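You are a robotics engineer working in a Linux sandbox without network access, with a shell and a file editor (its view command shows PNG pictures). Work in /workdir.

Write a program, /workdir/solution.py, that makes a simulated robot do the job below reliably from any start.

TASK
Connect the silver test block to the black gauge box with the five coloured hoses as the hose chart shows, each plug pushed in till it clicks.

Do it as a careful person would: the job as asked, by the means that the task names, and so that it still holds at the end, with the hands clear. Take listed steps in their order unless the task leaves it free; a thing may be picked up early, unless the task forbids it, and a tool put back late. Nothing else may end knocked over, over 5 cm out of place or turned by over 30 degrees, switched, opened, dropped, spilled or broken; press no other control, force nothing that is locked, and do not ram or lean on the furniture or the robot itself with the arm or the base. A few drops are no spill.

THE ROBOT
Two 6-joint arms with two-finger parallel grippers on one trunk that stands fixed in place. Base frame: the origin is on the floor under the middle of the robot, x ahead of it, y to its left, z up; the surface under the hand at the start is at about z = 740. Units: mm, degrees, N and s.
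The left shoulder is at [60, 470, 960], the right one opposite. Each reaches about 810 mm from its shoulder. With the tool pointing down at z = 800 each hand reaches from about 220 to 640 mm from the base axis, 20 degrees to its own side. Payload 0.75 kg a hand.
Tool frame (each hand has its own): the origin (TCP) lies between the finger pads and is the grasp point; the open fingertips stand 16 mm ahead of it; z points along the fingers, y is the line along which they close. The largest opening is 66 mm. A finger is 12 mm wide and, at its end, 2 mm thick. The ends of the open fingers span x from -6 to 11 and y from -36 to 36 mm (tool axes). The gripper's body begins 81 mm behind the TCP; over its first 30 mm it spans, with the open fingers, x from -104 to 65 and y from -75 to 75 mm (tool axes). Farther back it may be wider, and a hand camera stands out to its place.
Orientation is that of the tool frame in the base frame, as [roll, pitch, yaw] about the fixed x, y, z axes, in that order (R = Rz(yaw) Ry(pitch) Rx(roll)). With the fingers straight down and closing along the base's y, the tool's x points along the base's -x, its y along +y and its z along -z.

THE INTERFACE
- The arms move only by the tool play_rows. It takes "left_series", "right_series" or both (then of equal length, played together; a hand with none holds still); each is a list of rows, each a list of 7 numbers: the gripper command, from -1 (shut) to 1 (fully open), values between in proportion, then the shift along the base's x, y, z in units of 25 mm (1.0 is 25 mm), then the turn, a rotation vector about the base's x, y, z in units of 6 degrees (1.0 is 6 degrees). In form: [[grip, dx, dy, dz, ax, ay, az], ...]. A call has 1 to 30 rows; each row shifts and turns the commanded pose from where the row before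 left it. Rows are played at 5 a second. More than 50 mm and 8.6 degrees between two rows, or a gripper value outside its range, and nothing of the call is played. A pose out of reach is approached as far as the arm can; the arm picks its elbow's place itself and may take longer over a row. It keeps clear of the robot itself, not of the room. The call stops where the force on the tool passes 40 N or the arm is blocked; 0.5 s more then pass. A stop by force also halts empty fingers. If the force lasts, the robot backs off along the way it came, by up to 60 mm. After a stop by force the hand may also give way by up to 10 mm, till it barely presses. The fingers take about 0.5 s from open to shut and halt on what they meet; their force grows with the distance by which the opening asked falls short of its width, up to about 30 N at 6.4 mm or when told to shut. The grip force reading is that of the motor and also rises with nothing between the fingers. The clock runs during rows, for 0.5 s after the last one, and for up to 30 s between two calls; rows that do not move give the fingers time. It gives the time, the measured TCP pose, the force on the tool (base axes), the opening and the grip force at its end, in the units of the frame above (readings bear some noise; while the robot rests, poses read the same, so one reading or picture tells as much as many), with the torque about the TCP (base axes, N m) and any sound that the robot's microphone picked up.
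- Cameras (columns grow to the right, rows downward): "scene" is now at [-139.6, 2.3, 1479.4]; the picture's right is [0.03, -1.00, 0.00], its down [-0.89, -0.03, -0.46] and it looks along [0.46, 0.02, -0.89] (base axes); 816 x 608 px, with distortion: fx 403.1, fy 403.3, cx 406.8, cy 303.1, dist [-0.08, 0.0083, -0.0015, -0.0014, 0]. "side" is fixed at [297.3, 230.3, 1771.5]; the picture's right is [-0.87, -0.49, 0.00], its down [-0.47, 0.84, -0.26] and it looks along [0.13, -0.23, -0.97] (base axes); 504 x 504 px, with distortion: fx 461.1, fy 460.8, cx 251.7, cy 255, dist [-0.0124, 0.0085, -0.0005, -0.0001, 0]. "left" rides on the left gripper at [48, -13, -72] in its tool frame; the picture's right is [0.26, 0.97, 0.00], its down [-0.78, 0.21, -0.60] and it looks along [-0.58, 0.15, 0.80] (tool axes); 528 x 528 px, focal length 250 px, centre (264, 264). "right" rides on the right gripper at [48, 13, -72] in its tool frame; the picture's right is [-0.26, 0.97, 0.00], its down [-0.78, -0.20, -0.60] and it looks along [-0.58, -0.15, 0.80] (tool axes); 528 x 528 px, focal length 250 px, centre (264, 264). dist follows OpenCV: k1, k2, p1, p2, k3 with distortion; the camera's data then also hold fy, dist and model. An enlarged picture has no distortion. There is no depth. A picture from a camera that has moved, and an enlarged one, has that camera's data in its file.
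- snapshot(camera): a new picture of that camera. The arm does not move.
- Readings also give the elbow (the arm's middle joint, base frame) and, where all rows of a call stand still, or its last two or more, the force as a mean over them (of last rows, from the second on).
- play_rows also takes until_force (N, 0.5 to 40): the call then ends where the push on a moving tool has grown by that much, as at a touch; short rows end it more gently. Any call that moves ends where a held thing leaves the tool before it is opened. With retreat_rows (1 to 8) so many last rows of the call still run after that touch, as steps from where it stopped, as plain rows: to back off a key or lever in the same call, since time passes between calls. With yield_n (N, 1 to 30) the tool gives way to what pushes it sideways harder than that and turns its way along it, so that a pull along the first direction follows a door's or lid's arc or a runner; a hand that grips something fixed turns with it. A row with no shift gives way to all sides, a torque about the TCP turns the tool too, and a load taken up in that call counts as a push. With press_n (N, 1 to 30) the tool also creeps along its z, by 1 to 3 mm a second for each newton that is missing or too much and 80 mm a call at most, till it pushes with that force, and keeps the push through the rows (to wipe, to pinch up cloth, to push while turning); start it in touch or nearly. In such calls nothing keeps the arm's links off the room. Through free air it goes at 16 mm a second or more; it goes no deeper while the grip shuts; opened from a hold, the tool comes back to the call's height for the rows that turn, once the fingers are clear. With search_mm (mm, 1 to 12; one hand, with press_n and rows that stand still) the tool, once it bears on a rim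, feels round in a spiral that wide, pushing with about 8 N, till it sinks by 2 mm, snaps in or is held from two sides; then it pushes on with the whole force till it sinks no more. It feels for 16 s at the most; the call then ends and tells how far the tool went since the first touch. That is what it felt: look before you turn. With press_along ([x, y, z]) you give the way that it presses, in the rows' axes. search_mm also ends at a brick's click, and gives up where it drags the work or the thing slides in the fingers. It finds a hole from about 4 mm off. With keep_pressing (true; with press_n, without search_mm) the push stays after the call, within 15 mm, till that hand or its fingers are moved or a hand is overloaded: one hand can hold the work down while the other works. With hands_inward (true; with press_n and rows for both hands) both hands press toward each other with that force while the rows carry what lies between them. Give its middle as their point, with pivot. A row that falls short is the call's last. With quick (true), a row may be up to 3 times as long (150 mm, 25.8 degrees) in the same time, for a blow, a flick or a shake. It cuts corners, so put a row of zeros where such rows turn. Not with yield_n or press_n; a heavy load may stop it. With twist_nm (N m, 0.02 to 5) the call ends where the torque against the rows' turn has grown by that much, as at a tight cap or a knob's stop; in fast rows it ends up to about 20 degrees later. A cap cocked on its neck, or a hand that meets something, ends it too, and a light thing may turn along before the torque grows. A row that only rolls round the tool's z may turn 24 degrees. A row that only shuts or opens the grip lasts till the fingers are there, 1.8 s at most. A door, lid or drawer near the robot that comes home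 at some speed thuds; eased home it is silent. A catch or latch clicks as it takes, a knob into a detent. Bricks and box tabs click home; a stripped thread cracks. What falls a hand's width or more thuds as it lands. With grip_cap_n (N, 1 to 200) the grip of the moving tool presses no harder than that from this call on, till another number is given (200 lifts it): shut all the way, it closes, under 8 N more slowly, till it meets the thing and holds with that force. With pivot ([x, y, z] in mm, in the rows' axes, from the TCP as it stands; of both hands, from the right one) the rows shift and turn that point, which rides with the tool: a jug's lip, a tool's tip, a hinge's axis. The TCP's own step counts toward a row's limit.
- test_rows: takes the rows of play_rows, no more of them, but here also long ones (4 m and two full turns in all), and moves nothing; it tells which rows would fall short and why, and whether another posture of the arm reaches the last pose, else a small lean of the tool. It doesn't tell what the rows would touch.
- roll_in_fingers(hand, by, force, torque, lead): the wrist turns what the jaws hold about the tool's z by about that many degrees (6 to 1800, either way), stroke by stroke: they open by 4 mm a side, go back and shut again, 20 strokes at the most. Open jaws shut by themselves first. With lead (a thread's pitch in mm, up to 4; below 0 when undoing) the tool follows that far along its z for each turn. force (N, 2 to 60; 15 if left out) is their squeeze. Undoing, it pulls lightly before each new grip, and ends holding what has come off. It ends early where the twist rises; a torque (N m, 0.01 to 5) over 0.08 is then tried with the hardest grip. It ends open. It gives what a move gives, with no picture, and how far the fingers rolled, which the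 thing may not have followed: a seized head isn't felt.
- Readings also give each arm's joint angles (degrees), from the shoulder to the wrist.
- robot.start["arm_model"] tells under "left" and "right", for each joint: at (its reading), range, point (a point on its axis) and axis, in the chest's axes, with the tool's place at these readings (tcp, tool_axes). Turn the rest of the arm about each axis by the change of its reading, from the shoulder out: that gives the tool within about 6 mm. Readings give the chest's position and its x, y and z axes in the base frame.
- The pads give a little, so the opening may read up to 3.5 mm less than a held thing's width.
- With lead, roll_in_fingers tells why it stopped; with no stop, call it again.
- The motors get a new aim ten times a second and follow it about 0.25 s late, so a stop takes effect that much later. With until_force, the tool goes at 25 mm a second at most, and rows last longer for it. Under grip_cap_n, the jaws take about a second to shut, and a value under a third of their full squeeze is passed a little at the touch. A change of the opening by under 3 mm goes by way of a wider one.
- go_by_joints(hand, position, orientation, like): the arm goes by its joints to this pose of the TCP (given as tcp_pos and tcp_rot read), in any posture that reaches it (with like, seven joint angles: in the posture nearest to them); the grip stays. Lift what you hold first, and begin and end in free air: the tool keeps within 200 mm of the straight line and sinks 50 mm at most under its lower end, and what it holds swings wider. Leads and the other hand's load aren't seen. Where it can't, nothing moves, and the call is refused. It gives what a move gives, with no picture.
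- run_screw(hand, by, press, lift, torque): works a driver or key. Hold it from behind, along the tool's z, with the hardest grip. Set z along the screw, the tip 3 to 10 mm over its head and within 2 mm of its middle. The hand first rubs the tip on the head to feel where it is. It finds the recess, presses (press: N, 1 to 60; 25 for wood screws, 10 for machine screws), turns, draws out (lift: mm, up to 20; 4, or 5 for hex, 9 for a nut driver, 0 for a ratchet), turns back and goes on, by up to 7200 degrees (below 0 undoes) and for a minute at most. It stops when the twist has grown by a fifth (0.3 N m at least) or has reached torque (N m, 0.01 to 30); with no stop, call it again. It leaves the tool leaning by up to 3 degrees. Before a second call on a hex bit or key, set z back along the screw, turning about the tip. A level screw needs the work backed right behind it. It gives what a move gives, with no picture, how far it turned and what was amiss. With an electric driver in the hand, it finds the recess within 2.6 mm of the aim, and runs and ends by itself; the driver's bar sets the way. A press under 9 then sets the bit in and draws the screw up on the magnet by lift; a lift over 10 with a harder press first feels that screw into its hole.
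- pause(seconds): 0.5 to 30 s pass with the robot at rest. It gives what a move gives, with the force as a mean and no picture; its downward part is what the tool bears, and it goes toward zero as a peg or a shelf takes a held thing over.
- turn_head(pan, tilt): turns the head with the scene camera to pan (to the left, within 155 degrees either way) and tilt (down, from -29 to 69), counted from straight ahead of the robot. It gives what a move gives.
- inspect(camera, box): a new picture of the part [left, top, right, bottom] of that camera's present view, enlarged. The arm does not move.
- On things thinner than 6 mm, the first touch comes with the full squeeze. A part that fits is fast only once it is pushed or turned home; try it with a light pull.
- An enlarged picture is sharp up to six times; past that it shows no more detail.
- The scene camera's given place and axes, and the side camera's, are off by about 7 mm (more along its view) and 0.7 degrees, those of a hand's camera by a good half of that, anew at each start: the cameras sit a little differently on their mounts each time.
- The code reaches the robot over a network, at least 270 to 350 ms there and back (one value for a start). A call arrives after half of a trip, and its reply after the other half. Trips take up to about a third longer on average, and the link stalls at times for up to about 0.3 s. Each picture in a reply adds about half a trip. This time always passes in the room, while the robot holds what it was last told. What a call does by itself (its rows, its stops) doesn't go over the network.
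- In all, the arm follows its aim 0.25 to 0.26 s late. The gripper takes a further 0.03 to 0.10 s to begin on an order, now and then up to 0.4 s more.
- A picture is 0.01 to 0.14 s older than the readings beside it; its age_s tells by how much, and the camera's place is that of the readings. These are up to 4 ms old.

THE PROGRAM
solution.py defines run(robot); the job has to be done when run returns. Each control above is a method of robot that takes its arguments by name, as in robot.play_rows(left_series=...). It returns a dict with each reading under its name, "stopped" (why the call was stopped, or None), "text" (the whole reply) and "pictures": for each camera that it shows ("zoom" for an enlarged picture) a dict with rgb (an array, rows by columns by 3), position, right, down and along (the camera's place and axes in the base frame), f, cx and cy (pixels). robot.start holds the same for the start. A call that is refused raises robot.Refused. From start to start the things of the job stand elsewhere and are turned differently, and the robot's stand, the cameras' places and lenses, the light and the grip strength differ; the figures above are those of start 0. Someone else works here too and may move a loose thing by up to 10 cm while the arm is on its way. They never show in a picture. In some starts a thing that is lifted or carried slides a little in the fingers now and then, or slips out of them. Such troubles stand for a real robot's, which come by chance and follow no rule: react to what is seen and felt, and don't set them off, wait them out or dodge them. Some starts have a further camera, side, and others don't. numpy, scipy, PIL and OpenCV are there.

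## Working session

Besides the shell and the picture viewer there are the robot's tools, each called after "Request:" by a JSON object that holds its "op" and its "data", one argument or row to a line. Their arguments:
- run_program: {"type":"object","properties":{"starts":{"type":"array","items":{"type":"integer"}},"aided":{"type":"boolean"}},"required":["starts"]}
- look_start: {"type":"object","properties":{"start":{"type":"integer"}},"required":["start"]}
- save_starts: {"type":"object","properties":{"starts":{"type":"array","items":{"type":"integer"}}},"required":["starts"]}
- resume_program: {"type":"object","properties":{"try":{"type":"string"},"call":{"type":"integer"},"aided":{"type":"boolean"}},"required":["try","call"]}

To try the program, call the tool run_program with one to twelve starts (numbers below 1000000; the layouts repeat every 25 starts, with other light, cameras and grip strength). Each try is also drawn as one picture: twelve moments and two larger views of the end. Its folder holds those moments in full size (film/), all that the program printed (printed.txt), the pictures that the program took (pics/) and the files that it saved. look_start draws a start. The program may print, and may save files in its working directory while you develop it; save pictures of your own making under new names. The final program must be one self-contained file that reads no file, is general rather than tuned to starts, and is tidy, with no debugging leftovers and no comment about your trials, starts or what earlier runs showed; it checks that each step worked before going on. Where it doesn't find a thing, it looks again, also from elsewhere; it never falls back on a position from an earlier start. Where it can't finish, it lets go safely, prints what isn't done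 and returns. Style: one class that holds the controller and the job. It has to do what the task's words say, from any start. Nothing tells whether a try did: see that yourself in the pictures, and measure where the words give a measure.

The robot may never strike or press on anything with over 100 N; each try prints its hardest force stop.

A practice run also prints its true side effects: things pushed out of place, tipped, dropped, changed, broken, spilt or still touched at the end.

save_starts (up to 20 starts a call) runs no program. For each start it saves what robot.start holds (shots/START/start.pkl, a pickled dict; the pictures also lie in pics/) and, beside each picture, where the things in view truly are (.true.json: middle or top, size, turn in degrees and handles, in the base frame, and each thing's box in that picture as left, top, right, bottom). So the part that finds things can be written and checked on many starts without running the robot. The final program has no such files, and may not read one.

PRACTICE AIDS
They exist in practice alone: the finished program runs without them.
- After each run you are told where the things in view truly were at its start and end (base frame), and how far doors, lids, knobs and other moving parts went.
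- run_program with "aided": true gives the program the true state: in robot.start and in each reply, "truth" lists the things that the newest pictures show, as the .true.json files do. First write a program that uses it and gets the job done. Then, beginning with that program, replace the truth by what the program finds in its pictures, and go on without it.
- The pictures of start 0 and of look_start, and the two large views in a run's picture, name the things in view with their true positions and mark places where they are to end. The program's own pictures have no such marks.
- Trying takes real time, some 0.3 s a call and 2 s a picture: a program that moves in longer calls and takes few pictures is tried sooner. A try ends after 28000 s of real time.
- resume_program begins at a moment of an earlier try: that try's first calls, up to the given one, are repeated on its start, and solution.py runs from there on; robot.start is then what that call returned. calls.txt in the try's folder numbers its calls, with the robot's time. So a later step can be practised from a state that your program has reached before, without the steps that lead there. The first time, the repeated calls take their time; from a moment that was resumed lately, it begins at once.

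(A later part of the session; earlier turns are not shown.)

View /workdir/tmp/a.png

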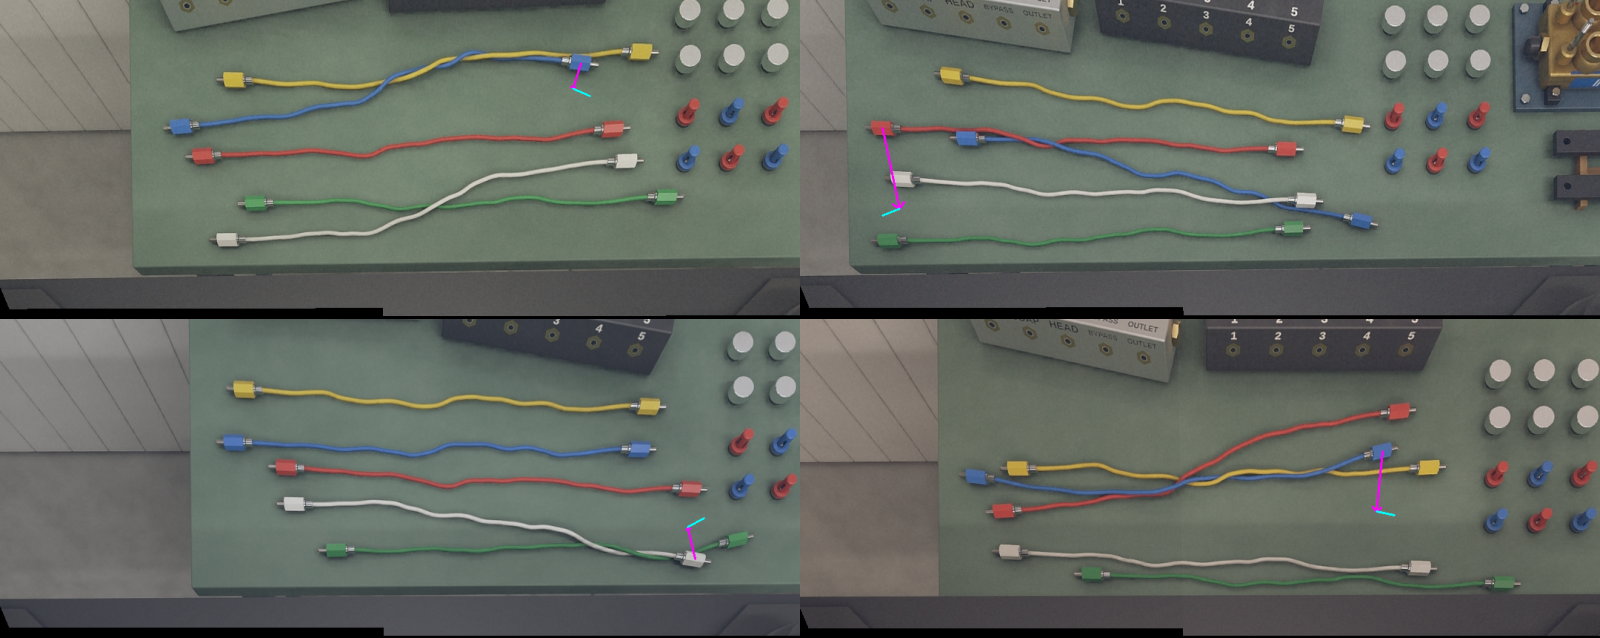

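Request:
{"op": "run_program", "data": {
  "starts": [57,61,43,47,55,59,40,41,45,46,18,10],
  "aided": true
}}

```text
start 57: the program ran to its end; ended at 790 s after 495 calls; force stops 0; side effects: none; picture: runs/040_start57/film.png
truly, at the start (base frame, mm): blue test hose middle [467.0, 29.0, 745.0]; blue test plug middle [418.0, 297.0, 747.0], turned 4.0 degrees; blue test plug middle [493.0, -238.0, 748.0], turned 172.0 degrees; green test hose middle [313.0, -75.0, 743.0]; green test plug middle [313.0, 198.0, 749.0], turned -179.0 degrees; green test plug middle [313.0, -349.0, 749.0], turned -1.0 degrees; red test hose middle [391.0, -6.0, 743.0]; red test plug middle [377.0, 268.0, 749.0], turned 7.0 degrees; red test plug middle [404.0, -280.0, 749.0], turned 4.0 degrees; yellow test hose middle [490.0, -46.0, 746.0]; yellow test plug middle [478.0, 225.0, 748.0], turned 179.0 degrees; yellow test plug middle [506.0, -318.0, 747.0], turned -3.0 degrees; white test hose middle [310.0, -31.0, 745.0]; white test plug middle [266.0, 237.0, 747.0], turned 0.0 degrees; white test plug middle [362.0, -298.0, 748.0], turned -178.0 degrees; silver test block middle [608.0, 184.0, 773.0], turned -81.0 degrees
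truly, at the end (base frame, mm): blue test hose middle [419.0, 116.0, 757.0]; blue test plug middle [540.0, 274.0, 776.0], turned -80.0 degrees; blue test plug middle [555.0, -19.0, 776.0], turned -89.0 degrees; green test hose middle [436.0, 42.0, 760.0]; green test plug middle [548.0, 225.0, 776.0], turned 103.0 degrees; green test plug middle [559.0, -129.0, 776.0], turned -80.0 degrees; red test hose middle [430.0, 36.0, 759.0]; red test plug middle [556.0, 176.0, 776.0], turned 99.0 degrees; red test plug middle [557.0, -74.0, 776.0], turned 94.0 degrees; yellow test hose middle [454.0, -65.0, 753.0]; yellow test plug middle [564.0, 126.0, 776.0], turned 98.0 degrees; yellow test plug middle [563.0, -239.0, 776.0], turned 93.0 degrees; white test hose middle [434.0, -60.0, 758.0]; white test plug middle [572.0, 77.0, 776.0], turned -82.0 degrees; white test plug middle [560.0, -184.0, 776.0], turned -89.0 degrees; blue check valve middle [360.0, -491.0, 755.0], turned 130.0 degrees
All five hoses are connected.

start 61: the program ran to its end; ended at 665 s after 411 calls; force stops 0; side effects: none; picture: runs/040_start61/film.png
truly, at the start (base frame, mm): blue test hose middle [351.0, 34.0, 745.0]; blue test plug middle [401.0, 302.0, 747.0], turned -2.0 degrees; blue test plug middle [283.0, -232.0, 748.0], turned 167.0 degrees; green test hose middle [268.0, 135.0, 743.0]; green test plug middle [263.0, 409.0, 749.0], turned 155.0 degrees; green test plug middle [273.0, -139.0, 749.0], turned 2.0 degrees; red test hose middle [399.0, 142.0, 745.0]; red test plug middle [416.0, 415.0, 747.0], turned -3.0 degrees; red test plug middle [382.0, -131.0, 748.0], turned -180.0 degrees; yellow test hose middle [449.0, 49.0, 743.0]; yellow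 test plug middle [485.0, 321.0, 749.0], turned -7.0 degrees; yellow test plug middle [413.0, -223.0, 749.0], turned -2.0 degrees; white test hose middle [329.0, 116.0, 744.0]; white test plug middle [346.0, 390.0, 749.0], turned -1.0 degrees; white test plug middle [311.0, -157.0, 749.0], turned -74.0 degrees; black gauge box middle [564.0, -31.0, 776.0], turned -100.0 degrees
truly, at the end (base frame, mm): blue test hose middle [413.0, 250.0, 757.0]; blue test plug middle [541.0, 390.0, 776.0], turned -96.0 degrees; blue test plug middle [526.0, 87.0, 776.0], turned -99.0 degrees; green test hose middle [408.0, 172.0, 763.0]; green test plug middle [534.0, 340.0, 776.0], turned 80.0 degrees; green test plug middle [508.0, -21.0, 776.0], turned 81.0 degrees; red test hose middle [392.0, 182.0, 754.0]; red test plug middle [526.0, 291.0, 776.0], turned 80.0 degrees; red test plug middle [517.0, 33.0, 776.0], turned -139.0 degrees; yellow test hose middle [397.0, 68.0, 753.0]; yellow test plug middle [517.0, 242.0, 776.0], turned 48.0 degrees; yellow test plug middle [489.0, -129.0, 776.0], turned -179.0 degrees; white test hose middle [412.0, 120.0, 760.0]; white test plug middle [510.0, 192.0, 776.0], turned 79.0 degrees; white test plug middle [499.0, -75.0, 776.0], turned 81.0 degrees; blue check valve middle [360.0, -391.0, 755.0], turned 130.0 degrees
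All five hoses are connected.

start 43: the program ran to its end; ended at 771 s after 484 calls; force stops 0; side effects: none; picture: runs/040_start43/film.png
truly, at the start (base frame, mm): blue test hose middle [420.0, -67.0, 743.0]; blue test plug middle [426.0, 207.0, 749.0], turned 0.0 degrees; blue test plug middle [415.0, -341.0, 749.0], turned 1.0 degrees; green test hose middle [282.0, -202.0, 744.0]; green test plug middle [280.0, 71.0, 747.0], turned -179.0 degrees; green test plug middle [292.0, -472.0, 748.0], turned 15.0 degrees; red test hose middle [376.0, -136.0, 743.0]; red test plug middle [392.0, 137.0, 749.0], turned 2.0 degrees; red test plug middle [361.0, -410.0, 749.0], turned -3.0 degrees; yellow test hose middle [485.0, -81.0, 743.0]; yellow test plug middle [497.0, 193.0, 749.0], turned -2.0 degrees; yellow test plug middle [473.0, -355.0, 749.0], turned 3.0 degrees; white test hose middle [315.0, -144.0, 746.0]; white test plug middle [343.0, 127.0, 747.0], turned -1.0 degrees; white test plug middle [264.0, -412.0, 751.0], turned 169.0 degrees; silver test block middle [642.0, 82.0, 773.0], turned -93.0 degrees
truly, at the end (base frame, mm): blue test hose middle [447.0, 57.0, 756.0]; blue test plug middle [596.0, 185.0, 776.0], turned -85.0 degrees; blue test plug middle [552.0, -106.0, 776.0], turned -106.0 degrees; green test hose middle [449.0, -25.0, 761.0]; green test plug middle [593.0, 135.0, 776.0], turned 87.0 degrees; green test plug middle [532.0, -214.0, 776.0], turned 79.0 degrees; red test hose middle [434.0, -16.0, 754.0]; red test plug middle [589.0, 85.0, 776.0], turned -91.0 degrees; red test plug middle [543.0, -160.0, 776.0], turned 127.0 degrees; yellow test hose middle [438.0, -128.0, 754.0]; yellow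 test plug middle [586.0, 35.0, 775.0], turned -90.0 degrees; yellow test plug middle [512.0, -322.0, 776.0], turned 89.0 degrees; white test hose middle [424.0, -116.0, 758.0]; white test plug middle [583.0, -15.0, 776.0], turned -94.0 degrees; white test plug middle [523.0, -269.0, 776.0], turned 91.0 degrees; blue check valve middle [360.0, -478.0, 755.0], turned 90.0 degrees
All five hoses are connected.

start 47: the program ran to its end; ended at 751 s after 511 calls; force stops 0; side effects: none; picture: runs/040_start47/film.png
truly, at the start (base frame, mm): blue test hose middle [367.0, 42.0, 747.0]; blue test plug middle [374.0, 313.0, 747.0], turned 172.0 degrees; blue test plug middle [404.0, -226.0, 748.0], turned 9.0 degrees; green test hose middle [237.0, -115.0, 743.0]; green test plug middle [243.0, 159.0, 749.0], turned 169.0 degrees; green test plug middle [230.0, -389.0, 749.0], turned -1.0 degrees; red test hose middle [389.0, 13.0, 746.0]; red test plug middle [329.0, 278.0, 747.0], turned 3.0 degrees; red test plug middle [457.0, -250.0, 748.0], turned -173.0 degrees; yellow test hose middle [380.0, -16.0, 745.0]; yellow test plug middle [385.0, 258.0, 747.0], turned 0.0 degrees; yellow test plug middle [383.0, -290.0, 748.0], turned -176.0 degrees; white test hose middle [262.0, -5.0, 743.0]; white test plug middle [274.0, 269.0, 749.0], turned 168.0 degrees; white test plug middle [250.0, -279.0, 749.0], turned -2.0 degrees; silver test block middle [566.0, 175.0, 773.0], turned -103.0 degrees
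truly, at the end (base frame, mm): blue test hose middle [402.0, 119.0, 756.0]; blue test plug middle [536.0, 284.0, 776.0], turned 63.0 degrees; blue test plug middle [502.0, -29.0, 776.0], turned 91.0 degrees; green test hose middle [411.0, 59.0, 770.0]; green test plug middle [525.0, 235.0, 776.0], turned 80.0 degrees; green test plug middle [502.0, -139.0, 776.0], turned 90.0 degrees; red test hose middle [383.0, 67.0, 755.0]; red test plug middle [514.0, 186.0, 776.0], turned -41.0 degrees; red test plug middle [502.0, -84.0, 776.0], turned -92.0 degrees; yellow test hose middle [404.0, -44.0, 754.0]; yellow test plug middle [505.0, 137.0, 776.0], turned 78.0 degrees; yellow test plug middle [501.0, -249.0, 776.0], turned 90.0 degrees; white test hose middle [372.0, -40.0, 756.0]; white test plug middle [493.0, 88.0, 776.0], turned 22.0 degrees; white test plug middle [502.0, -193.0, 776.0], turned -142.0 degrees; blue check valve middle [310.0, -491.0, 755.0], turned 130.0 degrees
All five hoses are connected.

start 55: the program ran to its end; ended at 615 s after 388 calls; force stops 0; side effects: none; picture: runs/040_start55/film.png
truly, at the start (base frame, mm): blue test hose middle [421.0, 80.0, 743.0]; blue test plug middle [421.0, 354.0, 749.0], turned 1.0 degrees; blue test plug middle [421.0, -195.0, 749.0], turned 2.0 degrees; green test hose middle [289.0, 41.0, 743.0]; green test plug middle [287.0, 315.0, 749.0], turned 171.0 degrees; green test plug middle [290.0, -233.0, 749.0], turned 1.0 degrees; red test hose middle [385.0, 62.0, 743.0]; red test plug middle [387.0, 336.0, 749.0], turned 4.0 degrees; red test plug middle [382.0, -212.0, 749.0], turned 0.0 degrees; yellow test hose middle [463.0, 56.0, 743.0]; yellow test plug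 middle [463.0, 330.0, 749.0], turned 1.0 degrees; yellow test plug middle [463.0, -219.0, 749.0], turned 3.0 degrees; white test hose middle [331.0, 68.0, 743.0]; white test plug middle [319.0, 342.0, 749.0], turned 173.0 degrees; white test plug middle [344.0, -205.0, 749.0], turned 4.0 degrees; black gauge box middle [599.0, -71.0, 776.0], turned -78.0 degrees
truly, at the end (base frame, mm): blue test hose middle [388.0, 126.0, 755.0]; blue test plug middle [491.0, 315.0, 776.0], turned 110.0 degrees; blue test plug middle [520.0, 25.0, 776.0], turned 104.0 degrees; green test hose middle [412.0, 67.0, 764.0]; green test plug middle [509.0, 268.0, 776.0], turned -66.0 degrees; green test plug middle [543.0, -83.0, 776.0], turned -76.0 degrees; red test hose middle [399.0, 85.0, 755.0]; red test plug middle [527.0, 222.0, 776.0], turned -68.0 degrees; red test plug middle [531.0, -29.0, 776.0], turned -82.0 degrees; yellow test hose middle [447.0, -29.0, 754.0]; yellow test plug middle [546.0, 175.0, 776.0], turned 110.0 degrees; yellow test plug middle [565.0, -190.0, 776.0], turned -175.0 degrees; white test hose middle [430.0, -23.0, 759.0]; white test plug middle [564.0, 129.0, 776.0], turned -67.0 degrees; white test plug middle [555.0, -137.0, 776.0], turned -91.0 degrees; blue check valve middle [360.0, -441.0, 755.0], turned 130.0 degrees
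All five hoses are connected.

start 59: the program ran to its end; ended at 986 s after 643 calls; force stops 21, the hardest at 59 N; side effects: none; picture: runs/040_start59/film.png
truly, at the start (base frame, mm): blue test hose middle [375.0, 16.0, 745.0]; blue test plug middle [366.0, 290.0, 747.0], turned 3.0 degrees; blue test plug middle [385.0, -258.0, 748.0], turned -174.0 degrees; green test hose middle [233.0, 0.0, 743.0]; green test plug middle [232.0, 274.0, 749.0], turned 171.0 degrees; green test plug middle [234.0, -274.0, 749.0], turned 1.0 degrees; red test hose middle [340.0, -48.0, 743.0]; red test plug middle [310.0, 223.0, 749.0], turned 0.0 degrees; red test plug middle [374.0, -319.0, 749.0], turned 4.0 degrees; yellow test hose middle [329.0, -71.0, 748.0]; yellow test plug middle [407.0, 191.0, 747.0], turned 162.0 degrees; yellow test plug middle [291.0, -341.0, 747.0], turned -4.0 degrees; white test hose middle [365.0, 44.0, 746.0]; white test plug middle [301.0, 310.0, 747.0], turned 12.0 degrees; white test plug middle [429.0, -222.0, 748.0], turned -165.0 degrees; silver test block middle [491.0, 166.0, 773.0], turned -90.0 degrees
truly, at the end (base frame, mm): blue test hose middle [334.0, 89.0, 758.0]; blue test plug middle [439.0, 266.0, 776.0], turned -89.0 degrees; blue test plug middle [467.0, -41.0, 775.0], turned -82.0 degrees; green test hose middle [226.0, 1.0, 744.0]; green test plug middle [252.0, 272.0, 747.0], turned -7.0 degrees; green test plug middle [267.0, -264.0, 748.0], turned -153.0 degrees; red test hose middle [342.0, -53.0, 744.0]; red test plug middle [312.0, 218.0, 747.0], turned 180.0 degrees; red test plug middle [392.0, -322.0, 747.0], turned 6.0 degrees; yellow test hose middle [297.0, -22.0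, 751.0]; yellow test plug middle [341.0, 243.0, 747.0], turned 157.0 degrees; yellow test plug middle [294.0, -296.0, 747.0], turned 3.0 degrees; white test hose middle [336.0, -81.0, 759.0]; white test plug middle [439.0, 66.0, 776.0], turned -91.0 degrees; white test plug middle [483.0, -205.0, 776.0], turned -85.0 degrees; blue check valve middle [310.0, -491.0, 755.0], turned 130.0 degrees
Not connected: green hose at the test block, green hose at the gauge box, red hose at the test block, red hose at the gauge box, yellow hose at the test block, yellow hose at the gauge box

start 40: the program ran to its end; ended at 624 s after 423 calls; force stops 0; side effects: none; picture: runs/040_start40/film.png
truly, at the start (base frame, mm): blue test hose middle [374.0, -4.0, 743.0]; blue test plug middle [380.0, 270.0, 749.0], turned 0.0 degrees; blue test plug middle [368.0, -278.0, 749.0], turned 1.0 degrees; green test hose middle [231.0, -68.0, 743.0]; green test plug middle [227.0, 206.0, 749.0], turned 171.0 degrees; green test plug middle [234.0, -342.0, 749.0], turned 2.0 degrees; red test hose middle [338.0, -49.0, 743.0]; red test plug middle [343.0, 225.0, 749.0], turned 4.0 degrees; red test plug middle [333.0, -323.0, 749.0], turned 0.0 degrees; yellow test hose middle [408.0, -83.0, 743.0]; yellow test plug middle [412.0, 191.0, 749.0], turned 0.0 degrees; yellow test plug middle [405.0, -357.0, 749.0], turned 5.0 degrees; white test hose middle [282.0, -107.0, 743.0]; white test plug middle [293.0, 167.0, 749.0], turned 168.0 degrees; white test plug middle [270.0, -381.0, 749.0], turned -2.0 degrees; silver test block middle [482.0, 120.0, 773.0], turned -87.0 degrees
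truly, at the end (base frame, mm): blue test hose middle [318.0, 68.0, 759.0]; blue test plug middle [426.0, 218.0, 776.0], turned 80.0 degrees; blue test plug middle [469.0, -71.0, 776.0], turned -113.0 degrees; green test hose middle [327.0, -8.0, 762.0]; green test plug middle [428.0, 168.0, 776.0], turned 94.0 degrees; green test plug middle [459.0, -181.0, 776.0], turned 85.0 degrees; red test hose middle [313.0, -9.0, 755.0]; red test plug middle [430.0, 118.0, 776.0], turned 60.0 degrees; red test plug middle [465.0, -126.0, 776.0], turned 119.0 degrees; yellow test hose middle [326.0, -107.0, 758.0]; yellow test plug middle [432.0, 68.0, 776.0], turned 93.0 degrees; yellow test plug middle [449.0, -290.0, 776.0], turned 84.0 degrees; white test hose middle [314.0, -124.0, 754.0]; white test plug middle [435.0, 18.0, 776.0], turned -72.0 degrees; white test plug middle [454.0, -236.0, 776.0], turned 111.0 degrees; red check valve middle [310.0, -484.0, 755.0], turned 170.0 degrees
All five hoses are connected.

start 41: the program ran to its end; ended at 547 s after 355 calls; force stops 0; side effects: none; picture: runs/040_start41/film.png
truly, at the start (base frame, mm): blue test hose middle [374.0, 67.0, 743.0]; blue test plug middle [382.0, 341.0, 749.0], turned -1.0 degrees; blue test plug middle [366.0, -207.0, 749.0], turned 0.0 degrees; green test hose middle [289.0, -10.0, 748.0]; green test plug middle [275.0, 260.0, 747.0], turned -164.0 degrees; green test plug middle [256.0, -282.0, 747.0], turned -10.0 degrees; red test hose middle [320.0, 46.0, 743.0]; red test plug middle [317.0, 320.0, 749.0], turned 169.0 degrees; red test plug middle [322.0, -228.0, 749.0], turned 1.0 degrees; yellow test hose middle [417.0, 8.0, 743.0]; yellow test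 plug middle [413.0, 282.0, 749.0], turned 1.0 degrees; yellow test plug middle [420.0, -266.0, 749.0], turned 7.0 degrees; white test hose middle [284.0, 64.0, 745.0]; white test plug middle [230.0, 329.0, 747.0], turned -173.0 degrees; white test plug middle [286.0, -202.0, 747.0], turned -17.0 degrees; black gauge box middle [507.0, -74.0, 776.0], turned -96.0 degrees
truly, at the end (base frame, mm): blue test hose middle [383.0, 66.0, 743.0]; blue test plug middle [382.0, 340.0, 749.0], turned 173.0 degrees; blue test plug middle [365.0, -206.0, 749.0], turned -4.0 degrees; green test hose middle [354.0, 104.0, 756.0]; green test plug middle [492.0, 275.0, 776.0], turned 102.0 degrees; green test plug middle [450.0, -68.0, 776.0], turned 83.0 degrees; red test hose middle [375.0, 73.0, 766.0]; red test plug middle [501.0, 226.0, 776.0], turned -79.0 degrees; red test plug middle [457.0, -13.0, 776.0], turned -92.0 degrees; yellow test hose middle [362.0, 6.0, 755.0]; yellow test plug middle [512.0, 177.0, 776.0], turned 2.0 degrees; yellow test plug middle [439.0, -177.0, 776.0], turned 104.0 degrees; white test hose middle [353.0, 17.0, 757.0]; white test plug middle [522.0, 128.0, 776.0], turned 113.0 degrees; white test plug middle [445.0, -123.0, 776.0], turned 85.0 degrees; blue check valve middle [310.0, -327.0, 755.0], turned 90.0 degrees
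Not connected: blue hose at the test block, blue hose at the gauge box

start 45: the program ran to its end; ended at 547 s after 359 calls; force stops 0; side effects: none; picture: runs/040_start45/film.png
truly, at the start (base frame, mm): blue test hose middle [415.0, 59.0, 743.0]; blue test plug middle [421.0, 333.0, 749.0], turned 0.0 degrees; blue test plug middle [410.0, -215.0, 749.0], turned 1.0 degrees; green test hose middle [296.0, 5.0, 743.0]; green test plug middle [281.0, 279.0, 749.0], turned 174.0 degrees; green test plug middle [312.0, -268.0, 749.0], turned 4.0 degrees; red test hose middle [373.0, 94.0, 743.0]; red test plug middle [378.0, 368.0, 749.0], turned 4.0 degrees; red test plug middle [368.0, -180.0, 749.0], turned 0.0 degrees; yellow test hose middle [476.0, 9.0, 743.0]; yellow test plug middle [466.0, 283.0, 749.0], turned 3.0 degrees; yellow test plug middle [486.0, -265.0, 749.0], turned 8.0 degrees; white test hose middle [322.0, 79.0, 743.0]; white test plug middle [327.0, 353.0, 749.0], turned 170.0 degrees; white test plug middle [317.0, -195.0, 749.0], turned 0.0 degrees; blue check valve middle [360.0, -327.0, 755.0], turned 90.0 degrees
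truly, at the end (base frame, mm): blue test hose middle [420.0, 179.0, 759.0]; blue test plug middle [514.0, 334.0, 776.0], turned 82.0 degrees; blue test plug middle [574.0, 30.0, 776.0], turned -93.0 degrees; green test hose middle [432.0, 100.0, 762.0]; green test plug middle [509.0, 284.0, 776.0], turned 83.0 degrees; green test plug middle [572.0, -80.0, 776.0], turned -91.0 degrees; red test hose middle [409.0, 101.0, 754.0]; red test plug middle [503.0, 234.0, 776.0], turned 56.0 degrees; red test plug middle [573.0, -25.0, 775.0], turned -94.0 degrees; yellow test hose middle [430.0, -7.0, 754.0]; yellow test plug middle [498.0, 184.0, 776.0], turned -55.0 degrees; yellow test plug middle [568.0, -189.0, 776.0], turned -152.0 degrees; white test hose middle [404.0, -4.0, 756.0]; white test plug middle [492.0, 135.0, 776.0], turned -171.0 degrees; white test plug middle [570.0, -134.0, 776.0], turned -91.0 degrees; blue check valve middle [360.0, -441.0, 755.0], turned 130.0 degrees
All five hoses are connected.

start 46: the program ran to its end; ended at 652 s after 415 calls; force stops 0; side effects: th green hose a is still touched; picture: runs/040_start46/film.png
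truly, at the start (base frame, mm): blue test hose middle [418.0, -64.0, 743.0]; blue test plug middle [417.0, 210.0, 749.0], turned 180.0 degrees; blue test plug middle [420.0, -338.0, 749.0], turned -12.0 degrees; green test hose middle [291.0, -158.0, 743.0]; green test plug middle [316.0, 115.0, 749.0], turned 145.0 degrees; green test plug middle [265.0, -431.0, 749.0], turned -4.0 degrees; red test hose middle [354.0, -138.0, 743.0]; red test plug middle [376.0, 135.0, 749.0], turned -1.0 degrees; red test plug middle [332.0, -411.0, 749.0], turned -4.0 degrees; yellow test hose middle [445.0, -141.0, 743.0]; yellow test plug middle [488.0, 129.0, 749.0], turned -9.0 degrees; yellow test plug middle [401.0, -412.0, 749.0], turned 170.0 degrees; white test hose middle [329.0, -62.0, 743.0]; white test plug middle [337.0, 212.0, 749.0], turned 149.0 degrees; white test plug middle [322.0, -336.0, 749.0], turned -1.0 degrees; silver test block middle [590.0, 93.0, 773.0], turned -83.0 degrees
truly, at the end (base frame, mm): blue test hose middle [405.0, 20.0, 756.0]; blue test plug middle [527.0, 186.0, 776.0], turned 43.0 degrees; blue test plug middle [529.0, -122.0, 776.0], turned 95.0 degrees; green test hose middle [252.0, 71.0, 43.0]; green test plug middle [127.0, 12.0, 155.0], turned 151.0 degrees; green test plug middle [218.0, -51.0, 58.0], turned 95.0 degrees; red test hose middle [405.0, -57.0, 754.0]; red test plug middle [538.0, 87.0, 775.0], turned -73.0 degrees; red test plug middle [532.0, -177.0, 776.0], turned -166.0 degrees; yellow test hose middle [439.0, -160.0, 756.0]; yellow test plug middle [544.0, 37.0, 776.0], turned -83.0 degrees; yellow test plug middle [540.0, -342.0, 776.0], turned -86.0 degrees; white test hose middle [418.0, -146.0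, 756.0]; white test plug middle [550.0, -13.0, 776.0], turned 76.0 degrees; white test plug middle [537.0, -287.0, 776.0], turned 95.0 degrees; blue check valve middle [360.0, -477.0, 755.0], turned 90.0 degrees
Not connected: green hose at the test block, green hose at the gauge box

start 18: the program ran to its end; ended at 661 s after 416 calls; force stops 0; side effects: none; picture: runs/040_start18/film.png
truly, at the start (base frame, mm): blue test hose middle [420.0, -67.0, 743.0]; blue test plug middle [426.0, 207.0, 749.0], turned 0.0 degrees; blue test plug middle [415.0, -341.0, 749.0], turned 1.0 degrees; green test hose middle [282.0, -202.0, 744.0]; green test plug middle [280.0, 71.0, 747.0], turned -179.0 degrees; green test plug middle [292.0, -472.0, 748.0], turned 15.0 degrees; red test hose middle [376.0, -136.0, 743.0]; red test plug middle [392.0, 137.0, 749.0], turned 2.0 degrees; red test plug middle [361.0, -410.0, 749.0], turned -3.0 degrees; yellow test hose middle [485.0, -81.0, 743.0]; yellow test plug middle [497.0, 193.0, 749.0], turned -2.0 degrees; yellow test plug middle [473.0, -355.0, 749.0], turned 3.0 degrees; white test hose middle [315.0, -144.0, 746.0]; white test plug middle [343.0, 127.0, 747.0], turned -1.0 degrees; white test plug middle [264.0, -412.0, 751.0], turned 169.0 degrees; black gauge box middle [589.0, -225.0, 776.0], turned -100.0 degrees
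truly, at the end (base frame, mm): blue test hose middle [446.0, 61.0, 757.0]; blue test plug middle [594.0, 185.0, 776.0], turned -91.0 degrees; blue test plug middle [551.0, -106.0, 776.0], turned -110.0 degrees; green test hose middle [449.0, -26.0, 758.0]; green test plug middle [592.0, 134.0, 776.0], turned 86.0 degrees; green test plug middle [533.0, -214.0, 776.0], turned 79.0 degrees; red test hose middle [433.0, -16.0, 757.0]; red test plug middle [589.0, 85.0, 776.0], turned -92.0 degrees; red test plug middle [542.0, -160.0, 776.0], turned 91.0 degrees; yellow test hose middle [437.0, -128.0, 755.0]; yellow test plug middle [586.0, 35.0, 776.0], turned -90.0 degrees; yellow test plug middle [511.0, -322.0, 776.0], turned 80.0 degrees; white test hose middle [423.0, -117.0, 756.0]; white test plug middle [583.0, -15.0, 776.0], turned -93.0 degrees; white test plug middle [523.0, -269.0, 776.0], turned -101.0 degrees; blue check valve middle [360.0, -478.0, 755.0], turned 90.0 degrees
All five hoses are connected.

start 10: the program ran to its end; ended at 819 s after 556 calls; force stops 0; side effects: none; picture: runs/040_start10/film.png
truly, at the start (base frame, mm): blue test hose middle [370.0, 48.0, 743.0]; blue test plug middle [368.0, 322.0, 749.0], turned 10.0 degrees; blue test plug middle [370.0, -226.0, 749.0], turned 1.0 degrees; green test hose middle [245.0, -77.0, 745.0]; green test plug middle [282.0, 194.0, 747.0], turned 170.0 degrees; green test plug middle [249.0, -349.0, 747.0], turned 7.0 degrees; red test hose middle [350.0, -22.0, 743.0]; red test plug middle [339.0, 252.0, 749.0], turned 175.0 degrees; red test plug middle [364.0, -295.0, 749.0], turned 4.0 degrees; yellow test hose middle [419.0, 5.0, 743.0]; yellow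 test plug middle [422.0, 279.0, 749.0], turned 0.0 degrees; yellow test plug middle [416.0, -269.0, 749.0], turned 5.0 degrees; white test hose middle [243.0, 14.0, 744.0]; white test plug middle [225.0, 279.0, 747.0], turned 167.0 degrees; white test plug middle [258.0, -251.0, 747.0], turned -15.0 degrees; silver test block middle [508.0, 184.0, 773.0], turned -94.0 degrees
truly, at the end (base frame, mm): blue test hose middle [356.0, 111.0, 756.0]; blue test plug middle [463.0, 288.0, 776.0], turned 87.0 degrees; blue test plug middle [482.0, -26.0, 776.0], turned -96.0 degrees; green test hose middle [356.0, 56.0, 758.0]; green test plug middle [458.0, 238.0, 776.0], turned 87.0 degrees; green test plug middle [469.0, -134.0, 776.0], turned 84.0 degrees; red test hose middle [342.0, 65.0, 759.0]; red test plug middle [456.0, 188.0, 776.0], turned 41.0 degrees; red test plug middle [475.0, -80.0, 776.0], turned 129.0 degrees; yellow test hose middle [350.0, -41.0, 755.0]; yellow test plug middle [451.0, 138.0, 776.0], turned -72.0 degrees; yellow test plug middle [455.0, -243.0, 776.0], turned 162.0 degrees; white test hose middle [339.0, -56.0, 758.0]; white test plug middle [449.0, 88.0, 776.0], turned 70.0 degrees; white test plug middle [462.0, -189.0, 776.0], turned 84.0 degrees; red check valve middle [310.0, -434.0, 755.0], turned 170.0 degrees
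All five hoses are connected.
```

```bash
cd /workdir && ls && cp -r src tmp/src_v9 && wc -l src/*
```

```text
__pycache__
build.sh
pics
runs
shots
solution.py
src
start0
tmp
   55 src/a_head.py
  113 src/b_geo.py
  454 src/c_vis.py
 1034 src/d_job.py
   46 src/dev.py
 1702 total
```

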